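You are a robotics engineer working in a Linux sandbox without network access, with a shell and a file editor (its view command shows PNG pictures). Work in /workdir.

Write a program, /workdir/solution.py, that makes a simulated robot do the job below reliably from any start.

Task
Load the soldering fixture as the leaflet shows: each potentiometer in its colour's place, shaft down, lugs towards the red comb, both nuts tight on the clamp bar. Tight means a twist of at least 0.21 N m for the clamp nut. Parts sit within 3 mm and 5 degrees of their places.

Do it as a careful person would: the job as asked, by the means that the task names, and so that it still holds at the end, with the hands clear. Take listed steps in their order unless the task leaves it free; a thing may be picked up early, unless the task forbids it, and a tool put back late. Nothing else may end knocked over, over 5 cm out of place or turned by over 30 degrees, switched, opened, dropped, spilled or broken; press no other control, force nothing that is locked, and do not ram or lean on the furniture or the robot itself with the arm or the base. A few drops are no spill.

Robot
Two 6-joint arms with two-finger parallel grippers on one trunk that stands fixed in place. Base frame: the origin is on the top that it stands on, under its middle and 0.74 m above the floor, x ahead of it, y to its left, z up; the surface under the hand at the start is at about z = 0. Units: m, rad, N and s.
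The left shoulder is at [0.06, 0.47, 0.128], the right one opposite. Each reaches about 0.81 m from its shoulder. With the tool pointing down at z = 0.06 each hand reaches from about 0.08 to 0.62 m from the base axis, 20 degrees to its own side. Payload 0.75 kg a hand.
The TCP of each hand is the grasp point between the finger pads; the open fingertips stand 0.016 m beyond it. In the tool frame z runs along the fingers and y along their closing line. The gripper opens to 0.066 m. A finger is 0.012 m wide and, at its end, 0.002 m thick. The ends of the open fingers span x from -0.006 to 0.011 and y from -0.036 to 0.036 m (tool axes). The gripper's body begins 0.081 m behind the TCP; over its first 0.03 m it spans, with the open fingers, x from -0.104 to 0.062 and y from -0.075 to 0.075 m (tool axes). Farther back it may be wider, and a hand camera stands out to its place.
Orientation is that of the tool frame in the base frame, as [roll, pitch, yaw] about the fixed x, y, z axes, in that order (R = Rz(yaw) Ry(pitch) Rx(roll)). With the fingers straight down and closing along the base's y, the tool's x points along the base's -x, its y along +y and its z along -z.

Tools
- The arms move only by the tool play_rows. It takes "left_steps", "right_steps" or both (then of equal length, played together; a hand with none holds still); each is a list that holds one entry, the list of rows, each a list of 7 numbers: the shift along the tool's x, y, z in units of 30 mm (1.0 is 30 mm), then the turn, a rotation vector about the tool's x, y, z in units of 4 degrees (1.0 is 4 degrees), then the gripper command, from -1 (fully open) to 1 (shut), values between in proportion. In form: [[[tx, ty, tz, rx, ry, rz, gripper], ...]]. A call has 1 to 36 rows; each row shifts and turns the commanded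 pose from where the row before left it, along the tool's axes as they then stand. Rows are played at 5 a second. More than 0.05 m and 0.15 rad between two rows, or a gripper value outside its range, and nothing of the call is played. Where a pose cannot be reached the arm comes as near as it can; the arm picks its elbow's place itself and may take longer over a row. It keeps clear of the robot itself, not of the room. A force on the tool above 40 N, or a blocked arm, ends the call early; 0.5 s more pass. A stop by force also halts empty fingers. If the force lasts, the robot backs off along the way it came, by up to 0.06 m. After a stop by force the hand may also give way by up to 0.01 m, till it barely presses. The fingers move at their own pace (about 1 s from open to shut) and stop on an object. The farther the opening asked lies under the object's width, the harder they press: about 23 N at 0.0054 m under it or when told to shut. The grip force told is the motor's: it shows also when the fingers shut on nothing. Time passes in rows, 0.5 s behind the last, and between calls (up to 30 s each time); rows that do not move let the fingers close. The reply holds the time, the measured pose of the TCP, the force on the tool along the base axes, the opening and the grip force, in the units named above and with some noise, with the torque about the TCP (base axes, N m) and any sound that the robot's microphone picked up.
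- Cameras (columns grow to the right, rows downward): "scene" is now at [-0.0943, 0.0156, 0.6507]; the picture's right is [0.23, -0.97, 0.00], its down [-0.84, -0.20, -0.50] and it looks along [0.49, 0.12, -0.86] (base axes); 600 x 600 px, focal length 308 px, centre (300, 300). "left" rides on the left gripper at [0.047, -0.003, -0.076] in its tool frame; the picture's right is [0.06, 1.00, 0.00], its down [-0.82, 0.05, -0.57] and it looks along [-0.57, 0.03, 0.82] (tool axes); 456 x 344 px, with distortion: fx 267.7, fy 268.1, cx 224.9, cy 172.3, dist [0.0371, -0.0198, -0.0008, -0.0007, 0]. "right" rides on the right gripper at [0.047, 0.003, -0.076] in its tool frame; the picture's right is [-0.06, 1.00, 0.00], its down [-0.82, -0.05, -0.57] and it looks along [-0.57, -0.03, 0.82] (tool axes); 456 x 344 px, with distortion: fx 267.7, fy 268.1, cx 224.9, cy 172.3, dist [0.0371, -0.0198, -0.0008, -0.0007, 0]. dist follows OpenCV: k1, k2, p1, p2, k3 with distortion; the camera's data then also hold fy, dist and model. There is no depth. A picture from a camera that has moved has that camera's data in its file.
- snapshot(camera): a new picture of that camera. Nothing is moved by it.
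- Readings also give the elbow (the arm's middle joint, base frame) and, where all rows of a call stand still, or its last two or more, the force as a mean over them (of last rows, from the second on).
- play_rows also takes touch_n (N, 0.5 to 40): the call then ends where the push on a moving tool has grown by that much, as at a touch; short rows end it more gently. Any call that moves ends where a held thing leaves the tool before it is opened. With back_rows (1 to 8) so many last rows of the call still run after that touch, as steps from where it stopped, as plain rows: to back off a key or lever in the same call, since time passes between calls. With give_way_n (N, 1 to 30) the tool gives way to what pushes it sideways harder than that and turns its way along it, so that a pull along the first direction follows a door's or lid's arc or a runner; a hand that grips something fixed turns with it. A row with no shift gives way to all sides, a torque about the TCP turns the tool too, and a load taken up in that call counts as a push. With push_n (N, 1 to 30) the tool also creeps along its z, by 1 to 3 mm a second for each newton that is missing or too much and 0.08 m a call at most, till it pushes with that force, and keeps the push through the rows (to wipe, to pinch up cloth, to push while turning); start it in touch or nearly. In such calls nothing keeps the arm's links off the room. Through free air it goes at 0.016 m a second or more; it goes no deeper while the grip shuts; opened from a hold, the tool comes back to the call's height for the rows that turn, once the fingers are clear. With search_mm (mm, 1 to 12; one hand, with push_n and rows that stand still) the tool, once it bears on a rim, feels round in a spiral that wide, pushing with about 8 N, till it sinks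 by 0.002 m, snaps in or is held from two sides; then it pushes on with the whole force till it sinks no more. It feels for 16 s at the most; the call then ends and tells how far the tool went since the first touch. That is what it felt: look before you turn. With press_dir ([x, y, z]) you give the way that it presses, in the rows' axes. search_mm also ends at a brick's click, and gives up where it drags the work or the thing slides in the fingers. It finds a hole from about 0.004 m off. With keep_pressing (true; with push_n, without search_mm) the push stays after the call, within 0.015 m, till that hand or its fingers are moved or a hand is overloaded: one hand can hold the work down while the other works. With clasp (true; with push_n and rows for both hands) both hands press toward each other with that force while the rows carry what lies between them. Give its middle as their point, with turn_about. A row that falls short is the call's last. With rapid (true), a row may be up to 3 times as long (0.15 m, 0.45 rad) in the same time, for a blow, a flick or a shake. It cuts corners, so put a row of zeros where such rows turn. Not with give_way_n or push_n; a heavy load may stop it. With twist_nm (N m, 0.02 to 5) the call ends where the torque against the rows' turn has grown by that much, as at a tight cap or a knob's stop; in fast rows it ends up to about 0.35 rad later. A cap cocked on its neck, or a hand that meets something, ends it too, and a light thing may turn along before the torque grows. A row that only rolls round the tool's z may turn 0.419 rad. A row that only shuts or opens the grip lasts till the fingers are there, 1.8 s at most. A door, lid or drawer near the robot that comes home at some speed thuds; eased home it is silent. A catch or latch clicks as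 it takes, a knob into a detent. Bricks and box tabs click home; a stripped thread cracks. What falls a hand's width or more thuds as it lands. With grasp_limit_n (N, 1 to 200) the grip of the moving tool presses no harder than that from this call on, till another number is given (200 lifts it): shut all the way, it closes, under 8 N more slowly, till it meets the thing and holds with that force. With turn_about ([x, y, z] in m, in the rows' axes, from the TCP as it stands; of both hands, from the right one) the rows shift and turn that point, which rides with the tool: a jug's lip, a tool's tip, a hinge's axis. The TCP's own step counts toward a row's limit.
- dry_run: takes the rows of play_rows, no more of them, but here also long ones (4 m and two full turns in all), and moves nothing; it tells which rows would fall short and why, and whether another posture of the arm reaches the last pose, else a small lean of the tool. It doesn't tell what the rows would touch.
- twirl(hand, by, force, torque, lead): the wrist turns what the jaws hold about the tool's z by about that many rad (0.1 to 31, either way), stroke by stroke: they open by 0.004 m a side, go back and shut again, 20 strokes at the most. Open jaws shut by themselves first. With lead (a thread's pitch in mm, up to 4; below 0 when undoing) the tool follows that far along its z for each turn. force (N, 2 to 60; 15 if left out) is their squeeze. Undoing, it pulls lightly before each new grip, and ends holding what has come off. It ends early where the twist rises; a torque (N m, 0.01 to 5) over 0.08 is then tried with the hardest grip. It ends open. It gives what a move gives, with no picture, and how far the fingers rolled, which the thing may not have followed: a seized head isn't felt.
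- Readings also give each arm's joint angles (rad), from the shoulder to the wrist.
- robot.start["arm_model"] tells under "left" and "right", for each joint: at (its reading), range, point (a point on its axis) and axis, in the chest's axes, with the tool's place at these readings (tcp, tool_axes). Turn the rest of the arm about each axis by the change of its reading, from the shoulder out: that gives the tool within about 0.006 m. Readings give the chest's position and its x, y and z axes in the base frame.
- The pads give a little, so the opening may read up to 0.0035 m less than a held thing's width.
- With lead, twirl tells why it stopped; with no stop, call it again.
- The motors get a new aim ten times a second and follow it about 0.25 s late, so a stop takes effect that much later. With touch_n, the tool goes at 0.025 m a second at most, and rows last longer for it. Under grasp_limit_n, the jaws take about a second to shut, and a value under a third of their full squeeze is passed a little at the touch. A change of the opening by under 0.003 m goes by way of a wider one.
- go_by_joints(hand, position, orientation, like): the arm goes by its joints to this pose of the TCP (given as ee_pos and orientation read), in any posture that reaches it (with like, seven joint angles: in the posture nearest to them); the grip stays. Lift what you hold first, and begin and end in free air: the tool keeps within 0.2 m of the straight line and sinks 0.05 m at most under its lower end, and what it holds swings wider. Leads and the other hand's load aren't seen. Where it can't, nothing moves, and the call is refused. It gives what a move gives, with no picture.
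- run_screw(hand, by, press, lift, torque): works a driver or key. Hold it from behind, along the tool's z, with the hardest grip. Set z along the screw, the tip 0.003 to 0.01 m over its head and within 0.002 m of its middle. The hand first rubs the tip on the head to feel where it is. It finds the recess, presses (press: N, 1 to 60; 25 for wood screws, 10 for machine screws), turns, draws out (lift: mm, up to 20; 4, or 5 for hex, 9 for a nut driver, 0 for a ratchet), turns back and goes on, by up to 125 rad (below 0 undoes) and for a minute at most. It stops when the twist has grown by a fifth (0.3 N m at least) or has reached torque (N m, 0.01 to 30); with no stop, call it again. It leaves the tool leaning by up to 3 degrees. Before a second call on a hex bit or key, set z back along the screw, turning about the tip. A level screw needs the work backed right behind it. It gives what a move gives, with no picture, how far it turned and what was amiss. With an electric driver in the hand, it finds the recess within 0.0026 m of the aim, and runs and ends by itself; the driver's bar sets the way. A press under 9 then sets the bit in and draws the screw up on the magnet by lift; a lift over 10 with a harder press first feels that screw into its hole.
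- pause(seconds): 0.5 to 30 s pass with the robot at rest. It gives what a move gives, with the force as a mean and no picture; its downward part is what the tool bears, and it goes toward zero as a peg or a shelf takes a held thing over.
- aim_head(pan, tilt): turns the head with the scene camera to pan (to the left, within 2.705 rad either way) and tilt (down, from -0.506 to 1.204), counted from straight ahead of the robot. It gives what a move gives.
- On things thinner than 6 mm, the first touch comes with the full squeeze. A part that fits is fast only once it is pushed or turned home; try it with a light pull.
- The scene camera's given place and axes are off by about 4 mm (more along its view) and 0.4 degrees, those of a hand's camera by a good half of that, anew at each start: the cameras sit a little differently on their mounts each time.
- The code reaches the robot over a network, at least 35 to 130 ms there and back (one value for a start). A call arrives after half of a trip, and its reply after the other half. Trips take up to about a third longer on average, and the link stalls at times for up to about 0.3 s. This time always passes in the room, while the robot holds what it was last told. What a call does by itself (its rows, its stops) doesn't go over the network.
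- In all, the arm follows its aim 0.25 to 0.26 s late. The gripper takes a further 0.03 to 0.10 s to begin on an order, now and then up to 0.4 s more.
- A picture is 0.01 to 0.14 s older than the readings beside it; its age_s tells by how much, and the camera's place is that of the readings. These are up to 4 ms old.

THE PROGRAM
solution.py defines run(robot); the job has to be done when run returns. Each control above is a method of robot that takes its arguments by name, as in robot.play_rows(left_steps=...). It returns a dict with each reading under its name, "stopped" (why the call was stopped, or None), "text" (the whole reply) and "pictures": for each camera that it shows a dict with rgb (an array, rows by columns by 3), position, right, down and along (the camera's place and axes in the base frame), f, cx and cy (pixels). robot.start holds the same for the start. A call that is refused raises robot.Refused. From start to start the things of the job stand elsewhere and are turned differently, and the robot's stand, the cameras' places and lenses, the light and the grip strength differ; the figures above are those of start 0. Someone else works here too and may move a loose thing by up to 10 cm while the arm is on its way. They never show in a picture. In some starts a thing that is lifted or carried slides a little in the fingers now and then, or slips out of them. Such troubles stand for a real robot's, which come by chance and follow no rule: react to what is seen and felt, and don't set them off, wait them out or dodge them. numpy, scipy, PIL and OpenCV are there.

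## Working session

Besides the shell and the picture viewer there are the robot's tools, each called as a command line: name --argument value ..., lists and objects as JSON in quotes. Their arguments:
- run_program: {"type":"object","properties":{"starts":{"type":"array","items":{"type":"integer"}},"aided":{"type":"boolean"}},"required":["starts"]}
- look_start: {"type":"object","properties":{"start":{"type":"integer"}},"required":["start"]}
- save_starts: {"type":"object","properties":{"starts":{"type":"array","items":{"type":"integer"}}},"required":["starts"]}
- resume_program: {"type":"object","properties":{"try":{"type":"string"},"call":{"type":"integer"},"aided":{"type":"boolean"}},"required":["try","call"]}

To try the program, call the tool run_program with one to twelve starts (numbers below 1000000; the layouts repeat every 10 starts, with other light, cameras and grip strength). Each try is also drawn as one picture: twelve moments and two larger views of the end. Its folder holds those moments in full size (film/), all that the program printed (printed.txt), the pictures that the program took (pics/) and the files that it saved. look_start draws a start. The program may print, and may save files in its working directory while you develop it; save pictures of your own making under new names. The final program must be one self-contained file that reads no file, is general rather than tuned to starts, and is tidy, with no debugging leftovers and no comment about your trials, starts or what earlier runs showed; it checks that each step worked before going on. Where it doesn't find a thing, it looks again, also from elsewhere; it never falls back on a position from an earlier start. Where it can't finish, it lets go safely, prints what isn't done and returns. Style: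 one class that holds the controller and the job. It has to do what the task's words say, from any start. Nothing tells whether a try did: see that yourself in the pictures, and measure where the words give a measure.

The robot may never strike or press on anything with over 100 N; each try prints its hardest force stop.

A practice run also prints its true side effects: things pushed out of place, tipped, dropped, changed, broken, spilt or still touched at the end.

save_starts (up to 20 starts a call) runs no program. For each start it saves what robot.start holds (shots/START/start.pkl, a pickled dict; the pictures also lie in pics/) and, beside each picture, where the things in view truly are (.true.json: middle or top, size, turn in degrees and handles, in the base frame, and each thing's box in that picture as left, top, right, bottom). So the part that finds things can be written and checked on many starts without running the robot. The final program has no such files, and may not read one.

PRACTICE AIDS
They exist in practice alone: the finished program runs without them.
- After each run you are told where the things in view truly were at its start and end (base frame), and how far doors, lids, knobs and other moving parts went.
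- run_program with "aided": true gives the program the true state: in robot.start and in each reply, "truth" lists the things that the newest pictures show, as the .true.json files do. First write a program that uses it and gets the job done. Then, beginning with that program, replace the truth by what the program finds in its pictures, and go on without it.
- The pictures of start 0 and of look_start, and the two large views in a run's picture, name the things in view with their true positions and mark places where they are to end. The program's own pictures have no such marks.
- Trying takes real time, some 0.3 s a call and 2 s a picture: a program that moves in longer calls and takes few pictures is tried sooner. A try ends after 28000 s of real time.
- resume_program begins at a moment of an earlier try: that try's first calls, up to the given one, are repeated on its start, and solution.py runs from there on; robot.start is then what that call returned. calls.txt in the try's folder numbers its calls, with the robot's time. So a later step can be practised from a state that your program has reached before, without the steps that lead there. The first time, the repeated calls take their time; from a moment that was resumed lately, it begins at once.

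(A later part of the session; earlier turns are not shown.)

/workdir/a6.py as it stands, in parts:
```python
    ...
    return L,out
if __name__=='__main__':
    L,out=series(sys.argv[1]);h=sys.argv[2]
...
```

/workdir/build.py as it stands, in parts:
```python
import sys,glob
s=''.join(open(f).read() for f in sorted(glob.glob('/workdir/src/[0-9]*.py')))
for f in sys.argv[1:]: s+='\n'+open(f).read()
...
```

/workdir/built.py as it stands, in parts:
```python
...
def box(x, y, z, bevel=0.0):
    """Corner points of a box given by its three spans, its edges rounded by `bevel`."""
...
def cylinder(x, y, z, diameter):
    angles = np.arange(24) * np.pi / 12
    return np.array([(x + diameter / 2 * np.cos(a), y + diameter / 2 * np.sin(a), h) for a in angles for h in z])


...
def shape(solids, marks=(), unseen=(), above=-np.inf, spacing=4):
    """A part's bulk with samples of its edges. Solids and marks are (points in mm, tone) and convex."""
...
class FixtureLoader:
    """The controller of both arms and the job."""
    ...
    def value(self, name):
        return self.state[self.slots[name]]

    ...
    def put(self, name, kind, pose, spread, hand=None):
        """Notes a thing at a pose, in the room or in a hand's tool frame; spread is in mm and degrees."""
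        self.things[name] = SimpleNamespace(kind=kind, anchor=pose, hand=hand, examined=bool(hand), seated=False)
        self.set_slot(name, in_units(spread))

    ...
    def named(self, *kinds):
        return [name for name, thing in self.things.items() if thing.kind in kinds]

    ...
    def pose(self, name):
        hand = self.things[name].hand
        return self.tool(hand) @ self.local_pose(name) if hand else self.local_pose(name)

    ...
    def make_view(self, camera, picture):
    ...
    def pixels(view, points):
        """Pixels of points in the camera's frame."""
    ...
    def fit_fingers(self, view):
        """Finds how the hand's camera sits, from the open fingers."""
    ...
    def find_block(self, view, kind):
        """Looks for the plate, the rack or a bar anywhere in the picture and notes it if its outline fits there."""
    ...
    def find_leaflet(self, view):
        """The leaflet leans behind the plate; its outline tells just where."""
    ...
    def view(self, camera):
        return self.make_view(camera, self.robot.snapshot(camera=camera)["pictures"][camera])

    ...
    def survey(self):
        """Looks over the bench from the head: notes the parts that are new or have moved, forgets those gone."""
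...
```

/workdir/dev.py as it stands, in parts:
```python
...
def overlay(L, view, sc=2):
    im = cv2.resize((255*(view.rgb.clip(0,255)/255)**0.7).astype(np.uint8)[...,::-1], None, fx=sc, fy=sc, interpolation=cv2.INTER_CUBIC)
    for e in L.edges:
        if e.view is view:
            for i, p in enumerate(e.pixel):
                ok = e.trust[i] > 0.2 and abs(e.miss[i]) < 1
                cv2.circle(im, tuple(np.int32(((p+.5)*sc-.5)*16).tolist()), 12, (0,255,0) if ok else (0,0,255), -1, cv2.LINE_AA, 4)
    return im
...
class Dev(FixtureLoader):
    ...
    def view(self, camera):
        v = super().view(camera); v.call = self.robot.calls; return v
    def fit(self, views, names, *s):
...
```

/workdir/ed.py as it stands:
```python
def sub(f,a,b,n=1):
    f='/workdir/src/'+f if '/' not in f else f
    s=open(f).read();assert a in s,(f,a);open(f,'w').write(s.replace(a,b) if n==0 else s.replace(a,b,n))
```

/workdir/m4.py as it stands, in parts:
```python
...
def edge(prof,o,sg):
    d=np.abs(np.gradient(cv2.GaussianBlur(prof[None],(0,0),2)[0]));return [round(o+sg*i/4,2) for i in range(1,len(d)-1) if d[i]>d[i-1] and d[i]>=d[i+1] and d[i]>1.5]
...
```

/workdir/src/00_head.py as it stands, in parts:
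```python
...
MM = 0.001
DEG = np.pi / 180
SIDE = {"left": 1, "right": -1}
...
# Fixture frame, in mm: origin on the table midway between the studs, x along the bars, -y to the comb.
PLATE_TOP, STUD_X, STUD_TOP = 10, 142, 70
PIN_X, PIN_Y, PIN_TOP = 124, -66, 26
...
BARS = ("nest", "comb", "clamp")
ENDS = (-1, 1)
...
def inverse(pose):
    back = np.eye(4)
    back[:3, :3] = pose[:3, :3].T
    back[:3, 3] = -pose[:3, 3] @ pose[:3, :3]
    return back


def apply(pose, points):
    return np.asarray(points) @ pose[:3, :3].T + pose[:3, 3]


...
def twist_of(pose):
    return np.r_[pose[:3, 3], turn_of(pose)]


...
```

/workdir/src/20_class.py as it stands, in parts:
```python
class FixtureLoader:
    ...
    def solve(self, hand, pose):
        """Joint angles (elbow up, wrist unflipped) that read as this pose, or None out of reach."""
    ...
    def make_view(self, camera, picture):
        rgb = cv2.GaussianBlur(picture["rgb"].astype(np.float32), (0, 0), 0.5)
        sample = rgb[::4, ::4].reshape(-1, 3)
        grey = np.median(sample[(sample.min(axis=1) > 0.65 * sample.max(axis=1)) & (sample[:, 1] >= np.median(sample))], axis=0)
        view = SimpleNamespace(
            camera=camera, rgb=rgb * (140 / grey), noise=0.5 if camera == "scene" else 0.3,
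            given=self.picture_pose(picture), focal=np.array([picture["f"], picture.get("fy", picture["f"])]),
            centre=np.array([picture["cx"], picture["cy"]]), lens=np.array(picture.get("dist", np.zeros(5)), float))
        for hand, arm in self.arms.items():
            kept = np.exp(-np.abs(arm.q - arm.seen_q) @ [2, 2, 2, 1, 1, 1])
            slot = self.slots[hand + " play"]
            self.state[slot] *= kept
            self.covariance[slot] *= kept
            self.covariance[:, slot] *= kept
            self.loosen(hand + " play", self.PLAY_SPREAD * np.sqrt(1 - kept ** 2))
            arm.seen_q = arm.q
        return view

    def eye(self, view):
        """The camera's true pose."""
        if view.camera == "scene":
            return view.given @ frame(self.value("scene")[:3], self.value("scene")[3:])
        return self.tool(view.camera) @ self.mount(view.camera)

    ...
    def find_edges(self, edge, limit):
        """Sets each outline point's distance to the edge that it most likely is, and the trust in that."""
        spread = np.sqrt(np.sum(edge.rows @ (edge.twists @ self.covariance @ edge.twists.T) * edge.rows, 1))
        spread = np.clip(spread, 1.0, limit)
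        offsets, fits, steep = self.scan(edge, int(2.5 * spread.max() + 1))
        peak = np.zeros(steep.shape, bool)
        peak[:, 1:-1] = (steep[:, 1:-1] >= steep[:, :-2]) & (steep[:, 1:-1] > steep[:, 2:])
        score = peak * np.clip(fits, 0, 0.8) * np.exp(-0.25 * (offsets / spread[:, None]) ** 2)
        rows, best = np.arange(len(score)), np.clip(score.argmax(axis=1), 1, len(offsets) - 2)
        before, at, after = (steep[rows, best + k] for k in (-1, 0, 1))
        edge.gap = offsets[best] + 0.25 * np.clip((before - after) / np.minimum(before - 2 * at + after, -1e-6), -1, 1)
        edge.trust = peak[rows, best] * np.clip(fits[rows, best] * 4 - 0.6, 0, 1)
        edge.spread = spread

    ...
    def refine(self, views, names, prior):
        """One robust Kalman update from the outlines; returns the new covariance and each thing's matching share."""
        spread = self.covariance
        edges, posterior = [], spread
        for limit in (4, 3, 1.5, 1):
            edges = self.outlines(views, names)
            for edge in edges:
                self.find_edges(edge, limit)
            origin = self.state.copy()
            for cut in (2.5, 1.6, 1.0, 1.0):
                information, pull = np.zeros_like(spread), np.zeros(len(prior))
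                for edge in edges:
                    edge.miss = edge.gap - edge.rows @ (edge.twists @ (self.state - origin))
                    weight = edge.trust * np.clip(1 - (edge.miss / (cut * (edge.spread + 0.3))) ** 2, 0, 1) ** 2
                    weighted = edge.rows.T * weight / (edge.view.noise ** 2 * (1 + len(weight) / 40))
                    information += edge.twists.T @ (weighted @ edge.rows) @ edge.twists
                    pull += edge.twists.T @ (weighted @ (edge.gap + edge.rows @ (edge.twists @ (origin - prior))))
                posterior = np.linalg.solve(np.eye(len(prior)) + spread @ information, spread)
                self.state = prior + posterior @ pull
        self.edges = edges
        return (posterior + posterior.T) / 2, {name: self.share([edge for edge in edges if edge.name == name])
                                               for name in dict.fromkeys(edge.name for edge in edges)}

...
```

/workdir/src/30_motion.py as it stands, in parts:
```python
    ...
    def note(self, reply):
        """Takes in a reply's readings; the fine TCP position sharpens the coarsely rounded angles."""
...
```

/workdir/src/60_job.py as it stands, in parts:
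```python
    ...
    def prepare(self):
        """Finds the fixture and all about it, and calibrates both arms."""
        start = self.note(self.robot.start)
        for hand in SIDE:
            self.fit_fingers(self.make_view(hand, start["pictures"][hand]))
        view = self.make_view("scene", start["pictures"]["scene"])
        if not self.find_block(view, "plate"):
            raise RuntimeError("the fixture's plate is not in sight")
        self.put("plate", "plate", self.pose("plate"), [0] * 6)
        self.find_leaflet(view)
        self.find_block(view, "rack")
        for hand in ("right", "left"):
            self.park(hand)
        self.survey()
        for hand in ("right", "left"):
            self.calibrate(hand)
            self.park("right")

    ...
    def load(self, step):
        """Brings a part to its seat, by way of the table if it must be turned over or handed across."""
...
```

View /workdir/runs/012_start0/f052_left.jpg

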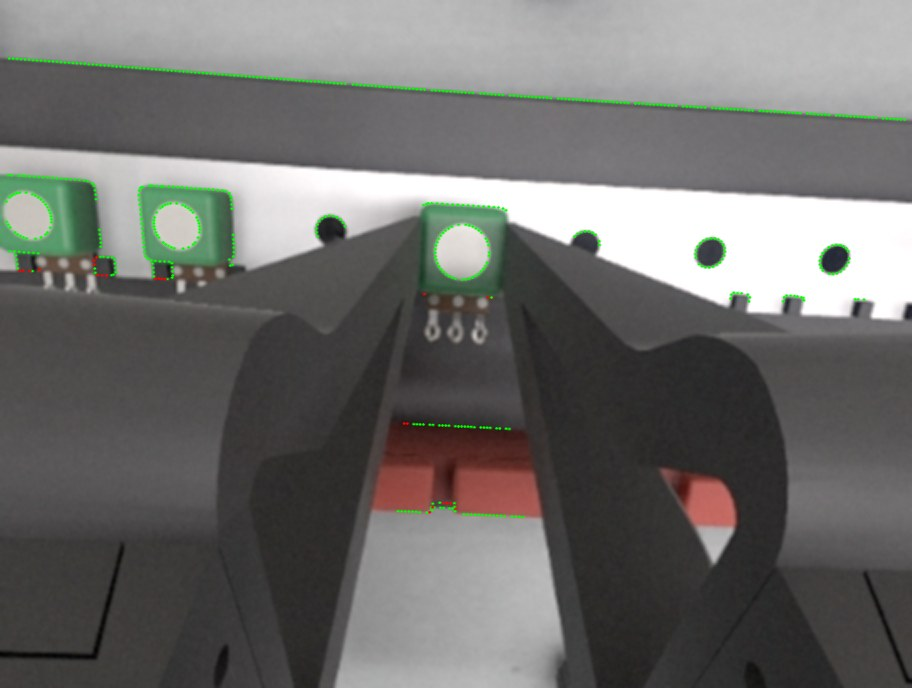

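```bash
cd /workdir; cat > rp1.py <<'E'
import pickle,sys,numpy as np,glob
src=''.join(open(f).read() for f in sorted(glob.glob('src/[0-9]*.py')))
G={};exec(src,G);globals().update(G)
start,log=pickle.load(open('runs/008_start0/log.pkl','rb'))
class R: pass
def replay(top,bot=0,hx=160.2,y0=-88,y1=37,verbose=False):
    r=R();r.start=start;L=FixtureLoader(r)
    L.shapes['plate']=shape([(box((-hx,hx),(y0,y1),(bot,top)),'dark')],unseen=[cylinder(s*STUD_X,0,(top,STUD_TOP),6) for s in ENDS]+[cylinder(s*PIN_X,PIN_Y,(top,PIN_TOP),6) for s in ENDS]+[box((-182,182),(-37.5,-13.5),(0,6))])
    L.note(start)
    for h in SIDE: L.fit_fingers(L.make_view(h,start['pictures'][h]))
    v=L.make_view('scene',start['pictures']['scene']);L.find_block(v,'plate');L.put('plate','plate',L.pose('plate'),[0]*6);L.find_leaflet(v);L.find_block(v,'rack')
    tot=0;res=0
    for name,k,rep in log[:21]:
        if name!='snapshot': L.note(rep);continue
        cam=k['camera'];v=L.make_view(cam,rep['pictures'][cam])
        if cam=='scene':
            L.view=lambda c:v;L.survey();continue
        large=L.named('plate','rack',*BARS);s0,P=L.state.copy(),L.covariance.copy()
        m=L.fit([v],large+L.named('nut'),large);d=L.state-s0
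        mah=d@np.linalg.pinv(P,rcond=1e-12)@d
        rr=sum(np.sum(np.minimum(e.miss**2,1)*e.trust)/(v.noise**2*(1+len(e.miss)/40)) for e in L.edges)
        tot+=mah;res+=rr
        if verbose: print(cam,round(mah,1),round(rr,1),{e.name:(len(e.miss),round(float(np.sqrt(np.mean(np.minimum(e.miss**2,1)))),2)) for e in L.edges})
    return round(tot,1),round(res,1),round(tot+res,1)
if __name__=='__main__':
    print(replay(10,verbose=True));print(replay(12,verbose=True))
    for a in [(11,0),(12,2),(13,0),(12,0,160),(12,0,160,-87.5,37),(12,0,160,-88,36.5),(12,0,160,-88.5,37),(12,0,160,-88,37.5),(12,0,159.5)]: print(a,replay(*a),flush=True)
E
sed -i 's/G={};exec(src,G);globals().update(G)/G={};exec(src,G);globals().update({k:v for k,v in G.items() if k!="__name__"})/' rp1.py; time python rp1.py
```

```text
right 5.1 113.3 {'plate': (131, 0.12), 'nest': (120, 0.35), 'comb': (144, 0.33), 'clamp': (160, 0.25), 'nut 9': (38, 0.25), 'nut 10': (62, 0.21)}
right 6.6 97.6 {'plate': (205, 0.2), 'nest': (104, 0.23), 'clamp': (133, 0.29), 'nut 9': (44, 0.4)}
right 2.7 121.9 {'plate': (73, 0.17), 'nest': (177, 0.24), 'comb': (119, 0.41), 'clamp': (224, 0.58), 'nut 9': (14, 0.33)}
right 8.0 56.4 {'plate': (172, 0.17), 'nest': (273, 0.22), 'nut 10': (49, 0.34)}
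left 41.9 74.7 {'plate': (192, 0.38), 'rack': (193, 0.28)}
left 11.1 215.4 {'plate': (238, 0.41), 'rack': (16, 0.18), 'nest': (90, 0.42), 'comb': (142, 0.52), 'nut 9': (34, 0.41), 'nut 10': (15, 0.41)}
left 2.8 73.4 {'plate': (77, 0.44), 'rack': (164, 0.23)}
left 34.1 212.3 {'plate': (162, 0.27), 'nest': (123, 0.3), 'comb': (11, 0.5), 'clamp': (74, 0.35), 'nut 9': (72, 0.59)}
(np.float64(112.3), np.float64(965.0), np.float64(1077.2))
right 7.6 111.2 {'plate': (130, 0.1), 'nest': (120, 0.35), 'comb': (144, 0.31), 'clamp': (161, 0.27), 'nut 9': (38, 0.22), 'nut 10': (62, 0.21)}
right 3.8 82.9 {'plate': (205, 0.1), 'nest': (103, 0.27), 'clamp': (134, 0.25), 'nut 9': (43, 0.4)}
right 5.0 120.1 {'plate': (75, 0.15), 'nest': (177, 0.28), 'comb': (119, 0.39), 'clamp': (223, 0.57), 'nut 9': (13, 0.31)}
right 9.2 55.6 {'plate': (175, 0.18), 'nest': (271, 0.22), 'nut 10': (49, 0.33)}
left 67.2 79.2 {'plate': (192, 0.39), 'rack': (195, 0.29)}
left 53.1 227.8 {'plate': (236, 0.35), 'rack': (16, 0.18), 'nest': (90, 0.38), 'comb': (142, 0.51), 'nut 9': (34, 0.59), 'nut 10': (15, 0.38)}
left 5.4 73.5 {'plate': (77, 0.44), 'rack': (160, 0.23)}
left 15.0 185.6 {'plate': (163, 0.15), 'nest': (121, 0.3), 'comb': (12, 0.5), 'clamp': (74, 0.32), 'nut 9': (71, 0.57)}
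(np.float64(166.2), np.float64(935.9), np.float64(1102.2))
(11, 0) (np.float64(119.9), np.float64(885.9), np.float64(1005.9))
(12, 2) (np.float64(270.2), np.float64(942.8), np.float64(1213.1))
(13, 0) (np.float64(387.4), np.float64(1182.5), np.float64(1569.9))
(12, 0, 160) (np.float64(176.3), np.float64(1067.3), np.float64(1243.6))
(12, 0, 160, -87.5, 37) (np.float64(147.9), np.float64(906.1), np.float64(1054.0))
(12, 0, 160, -88, 36.5) (np.float64(148.0), np.float64(904.5), np.float64(1052.5))
(12, 0, 160, -88.5, 37) (np.float64(360.4), np.float64(1008.2), np.float64(1368.6))
(12, 0, 160, -88, 37.5) (np.float64(359.7), np.float64(1103.6), np.float64(1463.3))
(12, 0, 159.5) (np.float64(181.7), np.float64(1142.3), np.float64(1323.9))
real	1m15.735s
user	1m38.083s
sys	0m0.863s
```

```bash
cd /workdir; cat > rp2.py <<'E'
from rp1 import *
from multiprocessing import Pool
def f(a):
    top,bot,hx,w=a
    return a,[float(x) for x in replay(top,bot,hx,-25.5-w/2,-25.5+w/2)]
if __name__=='__main__':
    A=[(12,b,hx,w) for b in (0,-1) for hx in (160.0,160.4,160.8) for w in (123.4,124,124.5)]+[(11,0,160.4,124.5),(11.5,0,160.4,124.2)]
    with Pool(2) as p:
        for r in p.imap(f,A): print(r,flush=True)
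E
OMP_NUM_THREADS=1 OPENBLAS_NUM_THREADS=1 python rp2.py
```

```text
((12, 0, 160.0, 123.4), [141.7, 958.2, 1099.9])
((12, 0, 160.0, 124), [138.9, 899.2, 1038.2])
((12, 0, 160.0, 124.5), [149.6, 901.8, 1051.5])
((12, 0, 160.4, 123.4), [130.3, 949.9, 1080.2])
((12, 0, 160.4, 124), [121.0, 894.1, 1015.1])
((12, 0, 160.4, 124.5), [133.2, 972.7, 1105.9])
((12, 0, 160.8, 123.4), [121.5, 960.1, 1081.7])
((12, 0, 160.8, 124), [110.2, 876.9, 987.1])
((12, 0, 160.8, 124.5), [117.8, 863.0, 980.8])
((12, -1, 160.0, 123.4), [152.4, 971.5, 1123.9])
((12, -1, 160.0, 124), [148.1, 999.7, 1147.8])
((12, -1, 160.0, 124.5), [157.0, 900.5, 1057.5])
((12, -1, 160.4, 123.4), [143.5, 966.5, 1110.0])
((12, -1, 160.4, 124), [133.6, 886.0, 1019.6])
((12, -1, 160.4, 124.5), [144.3, 884.2, 1028.5])
((12, -1, 160.8, 123.4), [136.8, 984.6, 1121.4])
((12, -1, 160.8, 124), [127.0, 899.1, 1026.1])
((12, -1, 160.8, 124.5), [131.4, 891.1, 1022.5])
((11, 0, 160.4, 124.5), [104.9, 885.4, 990.4])
((11.5, 0, 160.4, 124.2), [108.7, 867.9, 976.6])
```

```bash
cd /workdir; ls runs/008_start0/*.jpg | head -30; python - <<'E'
import cv2,numpy as np,glob
fs=sorted(glob.glob('runs/008_start0/f0*_left.jpg'))
print(fs)
ims=[cv2.imread(f) for f in fs[1:5]]
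cv2.imwrite('tmp/m.jpg',np.vstack([np.hstack(ims[:2]),np.hstack(ims[2:4])]))
E
```

```text
runs/008_start0/f001_left.jpg
runs/008_start0/f002_right.jpg
runs/008_start0/f003_scene.jpg
runs/008_start0/f004_scene.jpg
runs/008_start0/f005_scene.jpg
runs/008_start0/f006_scene.jpg
runs/008_start0/f007_scene.jpg
runs/008_start0/f008_scene.jpg
runs/008_start0/f009_scene.jpg
runs/008_start0/f010_scene.jpg
runs/008_start0/f011_scene.jpg
runs/008_start0/f012_right.jpg
runs/008_start0/f013_right.jpg
runs/008_start0/f014_right.jpg
runs/008_start0/f015_right.jpg
runs/008_start0/f016_left.jpg
runs/008_start0/f017_left.jpg
runs/008_start0/f018_left.jpg
runs/008_start0/f019_left.jpg
runs/008_start0/f020_left.jpg
runs/008_start0/f020_scene.jpg
['runs/008_start0/f001_left.jpg', 'runs/008_start0/f016_left.jpg', 'runs/008_start0/f017_left.jpg', 'runs/008_start0/f018_left.jpg', 'runs/008_start0/f019_left.jpg', 'runs/008_start0/f020_left.jpg']
```

View /workdir/tmp/m.jpg

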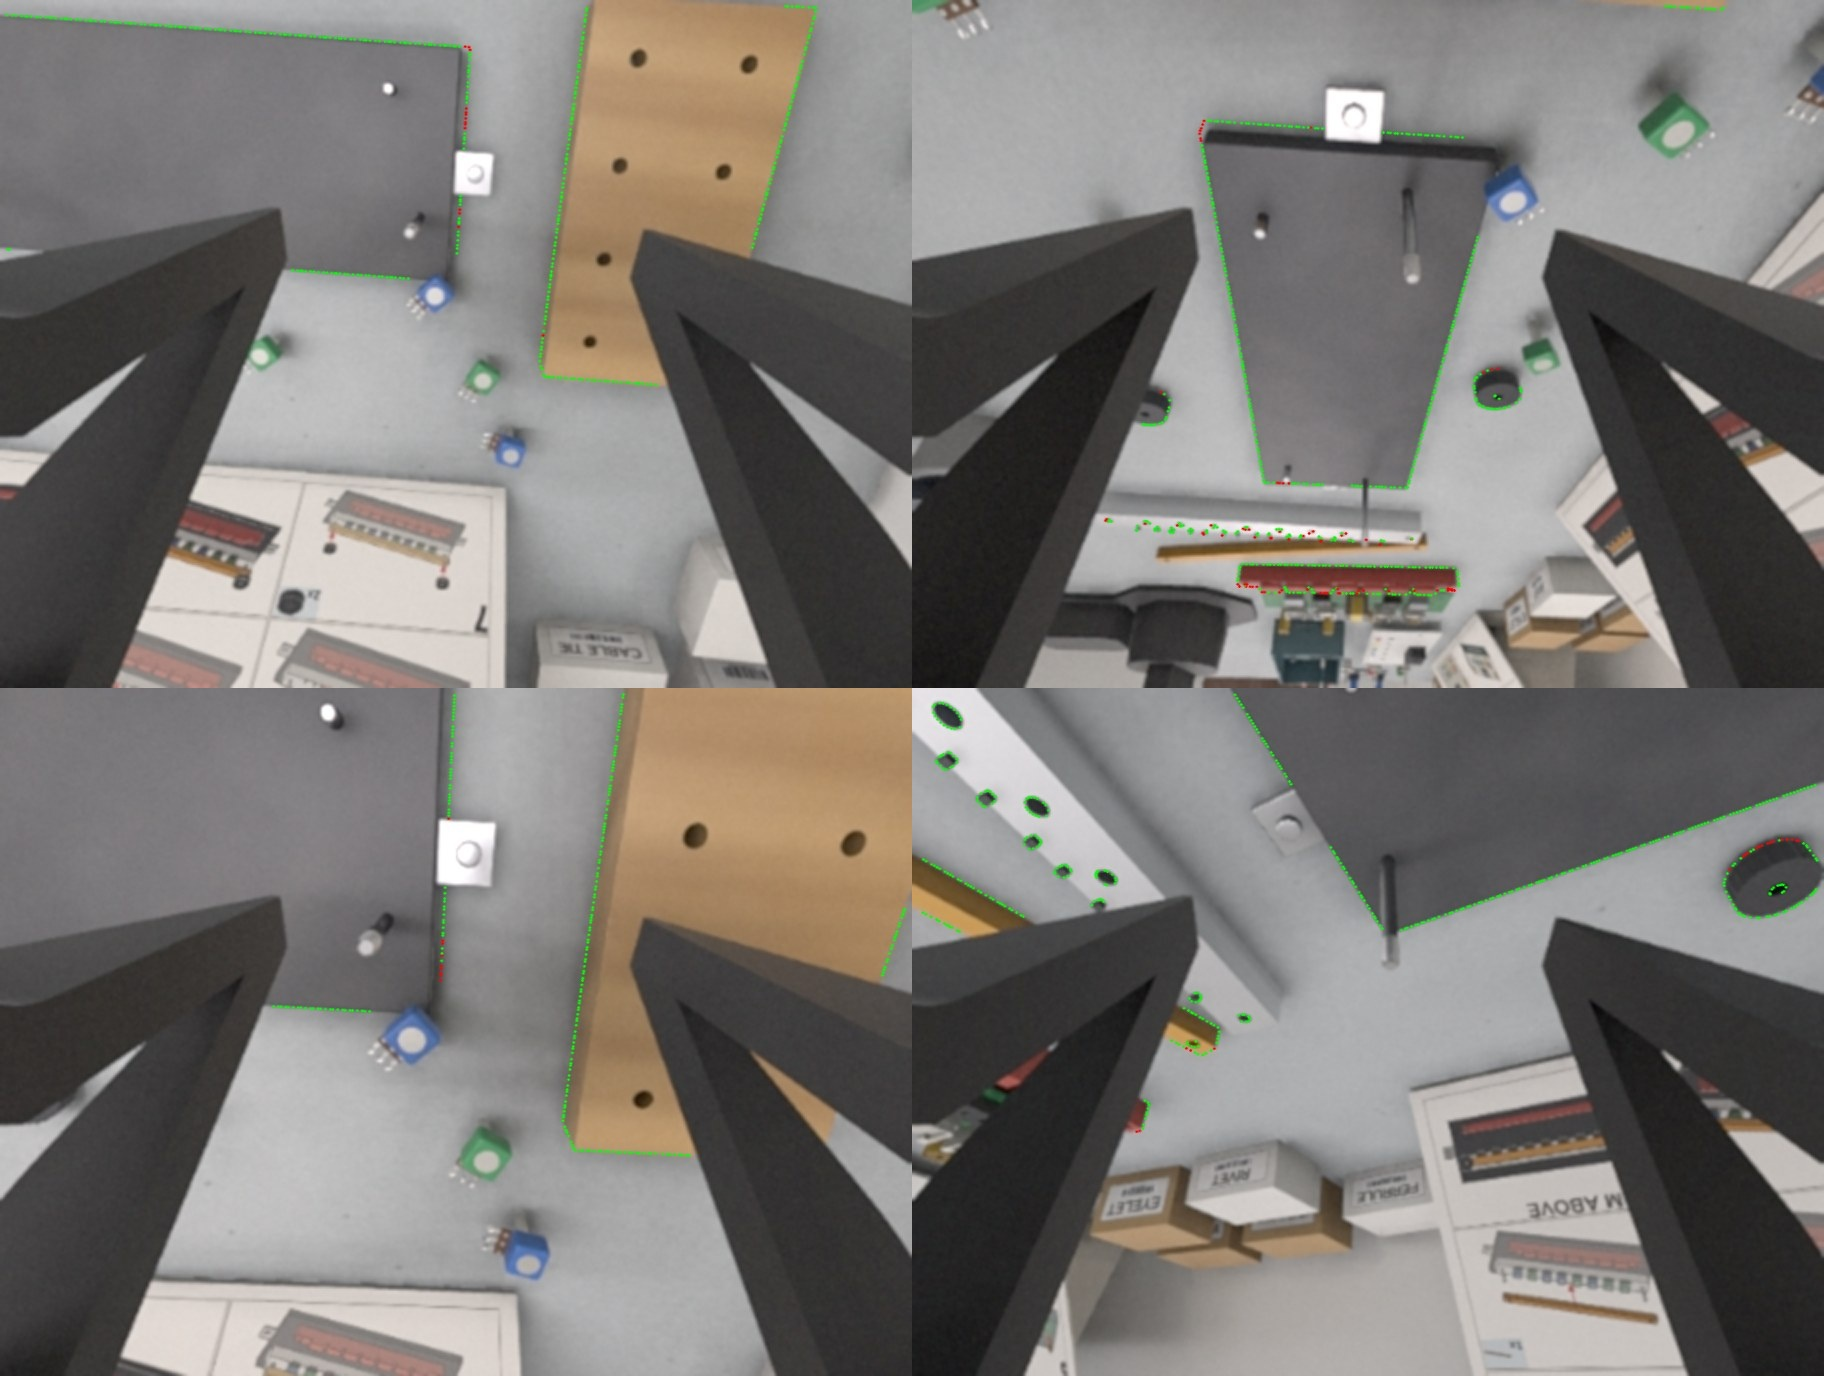

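```bash
cd /workdir; python - <<'E'
import cv2,numpy as np,pickle
start,log=pickle.load(open('runs/008_start0/log.pkl','rb'))
P=[r['pictures']['left']['rgb'] for n,k,r in log if n=='snapshot' and k['camera']=='left']
g=lambda im:(255*(im/255.)**0.6).astype(np.uint8)[...,::-1]
a=cv2.resize(g(P[1][30:110,130:320]),None,fx=7,fy=7,interpolation=cv2.INTER_CUBIC)
b=cv2.resize(g(np.ascontiguousarray(np.rot90(P[2][0:190,180:260]))),None,fx=7,fy=7,interpolation=cv2.INTER_CUBIC)
cv2.imwrite('tmp/m.jpg',np.vstack([a,b]))
E
```

```text
(no output)
```

View /workdir/tmp/m.jpg

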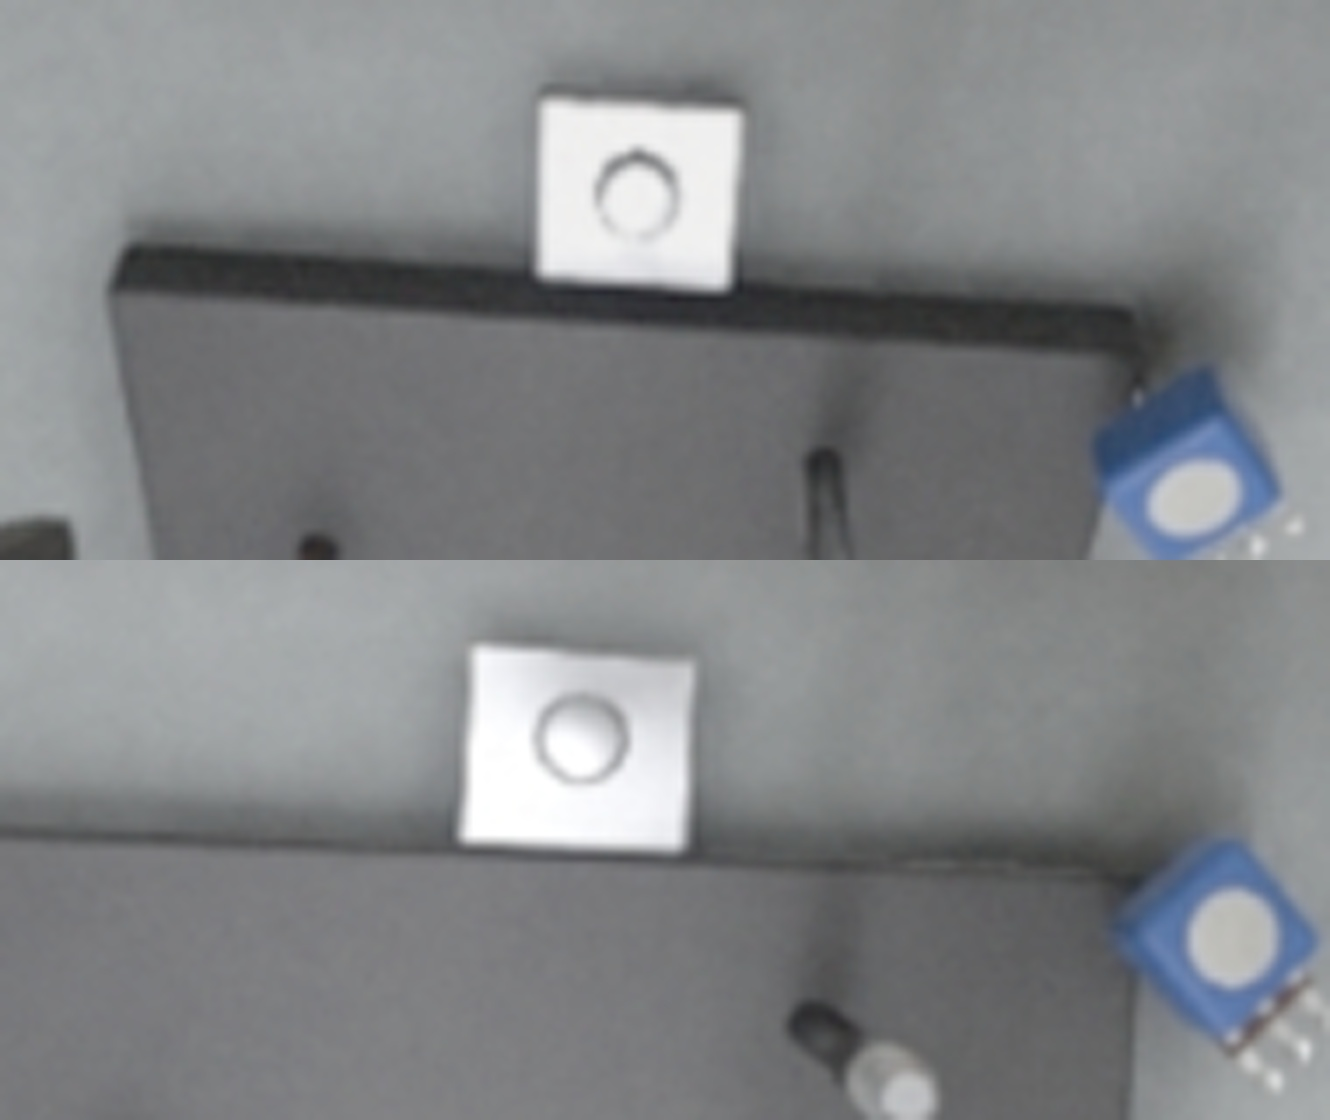

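```bash
cd /workdir; cat > rp3.py <<'E'
from rp1 import *
import cv2
np.set_printoptions(precision=2,suppress=True,linewidth=200)
def mm(T):
    t=twist_of(T);return np.r_[t[:3]*1e3,t[3:]/DEG]
for cp in ['runs/008_start0/cp_21.pkl','runs/011_start0/cp_124.pkl','runs/012_start0/cp_174.pkl']:
    s,c,d=pickle.load(open(cp,'rb'));r=R();r.start=s;L=FixtureLoader(r);L.__dict__.update(d)
    print(cp,'plate',mm(L.pose('plate')))
    for n in L.things: print('  ',n,mm(inverse(L.pose('plate'))@L.pose(n)))
    print(L.value('left')*1e3,L.value('scene')*1e3)
E
python rp3.py; grep -h "fit 1[0-9] \|fit [3-9] " runs/008_start0/printed.txt | cut -c1-200;python - <<'E'
import json,glob
for f in glob.glob('/workdir/shots/*/pics/*.true.json'):
    for t in json.load(open(f))['things']:
        if 'rack' in t['name'] or 'plate' in t['name'] or 'fixture' in t['name']: print(f[15:],t)
E
```

```text
runs/008_start0/cp_21.pkl plate [296.48 130.16  -0.    -0.     0.01 -89.92]
   plate [0. 0. 0. 0. 0. 0.]
   leaflet [ -1.69 184.82  -1.29 -30.33  -0.31  -0.96]
   rack [-271.82  -10.95   -0.03   -0.03   -0.      0.18]
   nest [236.05 -93.31  -0.06   0.02  -0.01  85.76]
   comb [409.01  -4.88  -0.02  -0.06  -0.05  92.52]
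   clamp [327.41 -74.34  -0.01  -0.06   0.02 102.79]
   green 1 [-183.64   91.08    0.      0.     -0.01   89.92]
   green 2 [-46.87  86.01   0.01   0.    -0.01  89.92]
   green 3 [-412.94  -57.61   -0.02    0.     -0.01   89.92]
   green 4 [-215.98 -162.17   -0.02    0.     -0.01   89.92]
   blue 5 [-205.93  143.23    0.01    0.     -0.01   89.92]
   blue 6 [-393.02   47.46   -0.01    0.     -0.01   89.92]
   blue 7 [-151.32   39.42   -0.      0.     -0.01   89.92]
   blue 8 [ -95.8  -140.97   -0.01    0.     -0.01   89.92]
   nut 9 [ 8.52 78.26 -0.02 -0.01 -0.   89.92]
   nut 10 [  48.84 -161.1    -0.02    0.     -0.01   89.92]
[  1.66  -6.6   10.74 -37.93 -40.24   3.14  -3.9   -1.36  -1.23   1.25  -6.29   2.28] [-2.29  5.64 -2.44  6.98  5.93 -2.95]
runs/011_start0/cp_124.pkl plate [296.48 130.16  -0.    -0.     0.01 -89.92]
   plate [0. 0. 0. 0. 0. 0.]
   leaflet [ -1.69 184.82  -1.29 -30.33  -0.31  -0.96]
   rack [-272.29  -10.61    0.11   -0.09   -0.15    0.13]
   nest [ 1.32  0.33 11.41  0.57 -0.06 -0.05]
   comb [  1.23 -65.35  10.63   0.11  -0.23  -0.07]
   clamp [327.52 -74.56  -0.04  -0.05   0.01 102.75]
   green 1 [-183.64   91.08    0.      0.     -0.01   89.92]
   green 2 [-46.87  86.01   0.01   0.    -0.01  89.92]
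   green 3 [-412.94  -57.61   -0.02    0.     -0.01   89.92]
   green 4 [-215.98 -162.17   -0.02    0.     -0.01   89.92]
   blue 5 [-205.93  143.23    0.01    0.     -0.01   89.92]
   blue 6 [-393.02   47.46   -0.01    0.     -0.01   89.92]
   blue 7 [-151.32   39.42   -0.      0.     -0.01   89.92]
   blue 8 [ -95.8  -140.97   -0.01    0.     -0.01   89.92]
   nut 9 [ 8.54 78.63 -0.12 -0.03 -0.01 89.91]
   nut 10 [  48.46 -161.22   -0.07   -0.02   -0.04   89.92]
[  2.79  -3.95   0.95 -37.15 -37.63   7.6   -6.06  -0.47  -1.9    1.59  -1.69   3.71] [-3.18  5.33 -3.33  6.68  6.78 -2.43]
runs/012_start0/cp_174.pkl plate [296.48 130.16  -0.    -0.     0.01 -89.92]
   plate [0. 0. 0. 0. 0. 0.]
   leaflet [ -1.69 184.82  -1.29 -30.33  -0.31  -0.96]
   rack [-272.36  -10.63    0.11   -0.07   -0.22    0.13]
   nest [ 1.3   0.31 11.34  0.42  0.04  0.01]
   comb [  1.55 -65.79  10.73  -0.93  -0.21  -0.14]
   clamp [327.52 -74.53  -0.04  -0.05   0.01 102.76]
   green 1 [-76.17   0.02  13.89   0.52   0.01   0.45]
   green 2 [-106.88    0.21   14.43    0.54   -0.06   -0.32]
   green 3 [-412.94  -57.61   -0.02    0.     -0.01   89.92]
   green 4 [-215.98 -162.17   -0.02    0.     -0.01   89.92]
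   blue 5 [-205.93  143.23    0.01    0.     -0.01   89.92]
   blue 6 [-393.02   47.46   -0.01    0.     -0.01   89.92]
   blue 7 [-151.49   41.21    0.98    0.13   -0.05  133.29]
   blue 8 [ -95.8  -140.97   -0.01    0.     -0.01   89.92]
   nut 9 [ 8.51 78.62 -0.14 -0.02  0.   89.91]
   nut 10 [  48.48 -161.2    -0.06   -0.02   -0.04   89.92]
[  4.22  -2.13   1.   -35.6  -40.44   8.72  -6.99  -0.41  -0.82   1.37  -0.21   4.62] [-2.97  5.26 -3.36  6.6   6.5  -2.48]
[0 0s]   fit 3 ['scene'] {'plate': 0.99}
[0 0s]   fit 4 ['scene'] {'leaflet': 0.99}
[0 0s]   fit 5 ['scene'] {'rack': 1.0}
[3 4s]   fit 6 ['scene'] {'plate': 0.99, 'rack': 1.0}
[3 4s]   fit 7 ['scene'] {'nest': 0.88}
[3 4s]   fit 8 ['scene'] {'comb': 0.95}
[3 4s]   fit 9 ['scene'] {'clamp': 0.98}
[3 4s]   fit 10 ['scene'] {'nut 9': 1.0}
[3 4s]   fit 11 ['scene'] {'nut 10': 1.0}
[5 12s]   fit 12 ['right'] {'plate': 1.0, 'nest': 0.95, 'comb': 0.99, 'clamp': 0.98, 'nut 9': 1.0, 'nut 10': 1.0} dr 4.14 -3.45 0.06 -0.03 0.60 1.86
[7 14s]   fit 13 ['right'] {'plate': 1.0, 'nest': 0.98, 'clamp': 1.0, 'nut 9': 0.98} dr -0.08 0.52 0.20 0.01 0.21 0.19
[9 16s]   fit 14 ['right'] {'plate': 1.0, 'nest': 1.0, 'comb': 0.94, 'clamp': 0.71, 'nut 9': 0.93} dr -0.26 0.07 0.14 0.02 -0.02 -0.02
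[11 20s]   fit 15 ['right'] {'plate': 1.0, 'nest': 1.0, 'nut 10': 0.94} dr 0.39 -0.58 0.56 -0.03 -0.08 0.07
[15 27s]   fit 16 ['left'] {'plate': 0.93, 'rack': 0.99} dl 4.00 -11.48 1.44 2.60 -0.84 0.32
[17 32s]   fit 17 ['left'] {'plate': 0.95, 'rack': 1.0, 'nest': 0.71, 'comb': 0.77, 'clamp': 0.54, 'nut 9': 0.91, 'nut 10': 0.93} dl 2.74 -0.83 -0.81 -0.33 -0.17 0.07
[19 36s]   fit 18 ['left'] {'plate': 0.89, 'rack': 1.0} dl 0.96 -0.38 0.25 0.07 -0.14 -0.00
[21 39s]   fit 19 ['left'] {'plate': 1.0, 'nest': 1.0, 'comb': 0.82, 'clamp': 0.96, 'nut 9': 0.79} dl -4.19 5.20 2.07 -0.58 0.04 -0.16
5/pics/000_scene.true.json {'name': 'potentiometer rack', 'centre': [0.338, 0.405, 0.012], 'size': [0.104, 0.2, 0.024], 'yaw': -90.0, 'tilt': 0, 'foot_top_z': [0.0, 0.024], 'box': [147, 227, 218, 299]}
5/pics/000_scene.true.json {'name': 'fixture leaflet', 'centre': [0.626, 0.146, 0.133], 'size': [0.42, 0.193, 0.265], 'yaw': -91.0, 'tilt': 0, 'foot_top_z': [0.0, 0.265], 'box': [225, 88, 386, 235]}
5/pics/000_right.true.json {'name': 'potentiometer rack', 'centre': [0.338, 0.405, 0.012], 'size': [0.104, 0.2, 0.024], 'yaw': -90.0, 'tilt': 0, 'foot_top_z': [0.0, 0.024]}
5/pics/000_right.true.json {'name': 'fixture leaflet', 'centre': [0.626, 0.146, 0.133], 'size': [0.42, 0.193, 0.265], 'yaw': -91.0, 'tilt': 0, 'foot_top_z': [0.0, 0.265], 'box': [219, 204, 459, 350]}
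5/pics/000_left.true.json {'name': 'potentiometer rack', 'centre': [0.338, 0.405, 0.012], 'size': [0.104, 0.2, 0.024], 'yaw': -90.0, 'tilt': 0, 'foot_top_z': [0.0, 0.024], 'box': [246, -6, 353, 129]}
5/pics/000_left.true.json {'name': 'fixture leaflet', 'centre': [0.626, 0.146, 0.133], 'size': [0.42, 0.193, 0.265], 'yaw': -91.0, 'tilt': 0, 'foot_top_z': [0.0, 0.265], 'box': [-10, 172, 258, 351]}
6/pics/000_scene.true.json {'name': 'potentiometer rack', 'centre': [0.338, 0.405, 0.012], 'size': [0.104, 0.2, 0.024], 'yaw': -90.0, 'tilt': 0, 'foot_top_z': [0.0, 0.024], 'box': [179, 253, 244, 317]}
6/pics/000_scene.true.json {'name': 'fixture leaflet', 'centre': [0.598, 0.134, 0.133], 'size': [0.42, 0.193, 0.265], 'yaw': -87.0, 'tilt': 0, 'foot_top_z': [0.0, 0.265], 'box': [255, 146, 412, 277]}
6/pics/000_right.true.json {'name': 'potentiometer rack', 'centre': [0.338, 0.405, 0.012], 'size': [0.104, 0.2, 0.024], 'yaw': -90.0, 'tilt': 0, 'foot_top_z': [0.0, 0.024]}
6/pics/000_right.true.json {'name': 'fixture leaflet', 'centre': [0.598, 0.134, 0.133], 'size': [0.42, 0.193, 0.265], 'yaw': -87.0, 'tilt': 0, 'foot_top_z': [0.0, 0.265], 'box': [207, 184, 459, 350]}
6/pics/000_left.true.json {'name': 'potentiometer rack', 'centre': [0.338, 0.405, 0.012], 'size': [0.104, 0.2, 0.024], 'yaw': -90.0, 'tilt': 0, 'foot_top_z': [0.0, 0.024], 'box': [262, -6, 382, 144]}
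6/pics/000_left.true.json {'name': 'fixture leaflet', 'centre': [0.598, 0.134, 0.133], 'size': [0.42, 0.193, 0.265], 'yaw': -87.0, 'tilt': 0, 'foot_top_z': [0.0, 0.265], 'box': [-10, 164, 259, 351]}
```

```bash
cd /workdir; cat ed.py; python - <<'E'
from ed import sub
sub('src/20_class.py',"""                    weighted = edge.rows.T * weight / (edge.view.noise ** 2 * (1 + len(weight) / 40))
""","""                    weight /= edge.view.noise ** 2 * (1 + len(weight) / 80)
                    bias = np.column_stack([edge.normal, np.ones(len(weight))]) * edge.view.bias
                    weighted = edge.rows.T * weight
                    weighted -= weighted @ bias @ np.linalg.solve(np.eye(3) + bias.T * weight @ bias, bias.T * weight)
""")
sub('src/20_class.py',"""noise=0.5 if camera == "scene" else 0.3,
""","""noise=0.6 if camera == "scene" else 0.3,
            bias=(0.6, 0.6, 0.4) if camera == "scene" else (0.12, 0.12, 0.25),
""")
sub('src/20_class.py',"""        edge.trust = peak[rows, best] * np.clip(fits[rows, best] * 4 - 0.6, 0, 1)
""","""        contrast = peak[rows, best] * fits[rows, best]
        edge.trust = np.clip(4 * contrast - max(0.6, np.median(contrast)), 0, 1)
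""")
sub('src/00_head.py',"PLATE_TOP, STUD_X, STUD_TOP = 10, 142, 70","PLATE_TOP, STUD_X, STUD_TOP = 12, 142, 70")
sub('rp1.py',"    return round(tot,1),round(res,1),round(tot+res,1)","    T=inverse(L.pose('plate'))@L.pose('rack')\n    return round(tot,1),round(res,1),round(tot+res,1),round(T[0,3]*1e3,1),round(T[1,3]*1e3,1)")
sub('rp2.py',"for b in (0,-1) for hx in (160.0,160.4,160.8) for w in (123.4,124,124.5)]+[(11,0,160.4,124.5),(11.5,0,160.4,124.2)]","for b in (0,) for hx in (159.3,160.0,160.7) for w in (123.4,124,124.6)]+[(11,0,160,124.5),(10,0,160,125),(12,2,160,124),(13,0,160,124)]")
E
OMP_NUM_THREADS=1 OPENBLAS_NUM_THREADS=1 python rp2.py;python -c "
from rp1 import *
print(replay(12,0,160,-87.5,36.5,True))"
```

```text
def sub(f,a,b,n=1):
    f='/workdir/src/'+f if '/' not in f else f
    s=open(f).read();assert a in s,(f,a);open(f,'w').write(s.replace(a,b) if n==0 else s.replace(a,b,n))
((12, 0, 160.0, 123.4), [46.3, 1185.7, 1232.1])
((12, 0, 160.0, 124), [43.8, 999.1, 1042.9])
((12, 0, 160.0, 124.5), [46.4, 1038.0, 1084.4])
((12, 0, 160.4, 123.4), [45.0, 1185.3, 1230.3])
((12, 0, 160.4, 124), [42.1, 972.4, 1014.5])
((12, 0, 160.4, 124.5), [44.0, 1088.4, 1132.4])
((12, 0, 160.8, 123.4), [50.0, 1159.7, 1209.7])
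((12, 0, 160.8, 124), [41.1, 962.5, 1003.5])
((12, 0, 160.8, 124.5), [42.2, 956.9, 999.1])
((12, -1, 160.0, 123.4), [55.3, 1223.7, 1279.0])
((12, -1, 160.0, 124), [53.5, 1136.6, 1190.0])
((12, -1, 160.0, 124.5), [54.6, 1141.5, 1196.1])
((12, -1, 160.4, 123.4), [53.5, 1242.5, 1296.0])
((12, -1, 160.4, 124), [53.3, 1009.2, 1062.5])
((12, -1, 160.4, 124.5), [51.7, 1108.3, 1160.0])
((12, -1, 160.8, 123.4), [61.2, 1319.7, 1380.9])
((12, -1, 160.8, 124), [53.2, 1124.4, 1177.6])
((12, -1, 160.8, 124.5), [51.8, 1105.4, 1157.2])
((11, 0, 160.4, 124.5), [36.4, 1063.7, 1100.0])
((11.5, 0, 160.4, 124.2), [38.6, 1056.6, 1095.2])
right 3.2 116.9 {'plate': (131, 0.07), 'nest': (120, 0.34), 'comb': (144, 0.34), 'clamp': (160, 0.26), 'nut 9': (38, 0.26), 'nut 10': (62, 0.22)}
right 1.4 78.7 {'plate': (206, 0.09), 'nest': (104, 0.24), 'clamp': (133, 0.31), 'nut 9': (44, 0.37)}
right 1.9 127.3 {'plate': (73, 0.12), 'nest': (177, 0.23), 'comb': (120, 0.45), 'clamp': (228, 0.58), 'nut 9': (14, 0.33)}
right 5.1 57.9 {'plate': (172, 0.23), 'nest': (271, 0.19), 'nut 10': (49, 0.32)}
left 7.0 82.8 {'plate': (188, 0.41), 'rack': (192, 0.27)}
left 16.0 214.4 {'plate': (238, 0.31), 'rack': (17, 0.29), 'nest': (91, 0.43), 'comb': (142, 0.52), 'nut 9': (34, 0.44), 'nut 10': (15, 0.51)}
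left 1.7 103.9 {'plate': (77, 0.55), 'rack': (163, 0.23)}
left 7.6 217.2 {'plate': (161, 0.15), 'nest': (122, 0.26), 'comb': (12, 0.74), 'clamp': (72, 0.36), 'nut 9': (72, 0.58)}
(np.float64(43.8), np.float64(999.1), np.float64(1042.9))Traceback (most recent call last):
  File "<stdin>", line 17, in <module>
  File "/workdir/ed.py", line 3, in sub
    s=open(f).read();assert a in s,(f,a);open(f,'w').write(s.replace(a,b) if n==0 else s.replace(a,b,n))
      ~~~~^^^
FileNotFoundError: [Errno 2] No such file or directory: '/workdir/src/rp1.py'
```

```bash
cd /workdir; python - <<'E'
from ed import sub
sub('./rp1.py',"    return round(tot,1),round(res,1),round(tot+res,1)","    T=inverse(L.pose('plate'))@L.pose('rack')\n    return round(tot,1),round(res,1),round(tot+res,1),round(T[0,3]*1e3,1),round(T[1,3]*1e3,1)")
sub('./rp1.py',"        tot+=mah;res+=rr","""        tot+=mah;res+=rr
        if verbose and cam=='left':
            im=overlay(L,v,3)
            for s in ENDS:
                for p in [(s*142,0,12),(s*142,0,70),(s*124,-66,12),(s*124,-66,26)]:
                    px=L.pixels(v,apply(inverse(L.eye(v))@L.pose('plate'),np.array(p)*MM));cv2.drawMarker(im,tuple(np.int32((px+.5)*3).tolist()),(255,0,255),0,7)
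            IM.append(im);print(mm(inverse(L.pose('plate'))@L.pose('rack')))""")
sub('./rp1.py',"class R: pass","class R: pass\nIM=[]\nexec(open('dev.py').read().split('class Dev')[0])")
E
python -c "
from rp1 import *
print(replay(12,0,160,-87.5,36.5,True));cv2.imwrite('tmp/m.jpg',np.vstack([np.hstack([IM[0][:520,300:1250],IM[1][:520,250:1200]]),np.hstack([IM[2][:520,200:1150],IM[3][:520,250:1200]])]))"
```

```text
right 3.2 116.9 {'plate': (131, 0.07), 'nest': (120, 0.34), 'comb': (144, 0.34), 'clamp': (160, 0.26), 'nut 9': (38, 0.26), 'nut 10': (62, 0.22)}
right 1.4 78.7 {'plate': (206, 0.09), 'nest': (104, 0.24), 'clamp': (133, 0.31), 'nut 9': (44, 0.37)}
right 1.9 127.3 {'plate': (73, 0.12), 'nest': (177, 0.23), 'comb': (120, 0.45), 'clamp': (228, 0.58), 'nut 9': (14, 0.33)}
right 5.1 57.9 {'plate': (172, 0.23), 'nest': (271, 0.19), 'nut 10': (49, 0.32)}
-271.35 -10.31 -0.00 -0.01 0.00 -0.05
left 7.0 82.8 {'plate': (188, 0.41), 'rack': (192, 0.27)}
-272.07 -10.42 -0.01 -0.02 -0.00 0.07
left 16.0 214.4 {'plate': (238, 0.31), 'rack': (17, 0.29), 'nest': (91, 0.43), 'comb': (142, 0.52), 'nut 9': (34, 0.44), 'nut 10': (15, 0.51)}
-271.98 -10.50 -0.01 -0.02 0.01 0.07
left 1.7 103.9 {'plate': (77, 0.55), 'rack': (163, 0.23)}
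-272.01 -10.50 -0.01 -0.02 0.00 0.08
left 7.6 217.2 {'plate': (161, 0.15), 'nest': (122, 0.26), 'comb': (12, 0.74), 'clamp': (72, 0.36), 'nut 9': (72, 0.58)}
(np.float64(43.8), np.float64(999.1), np.float64(1042.9), np.float64(-272.0), np.float64(-10.5))
```

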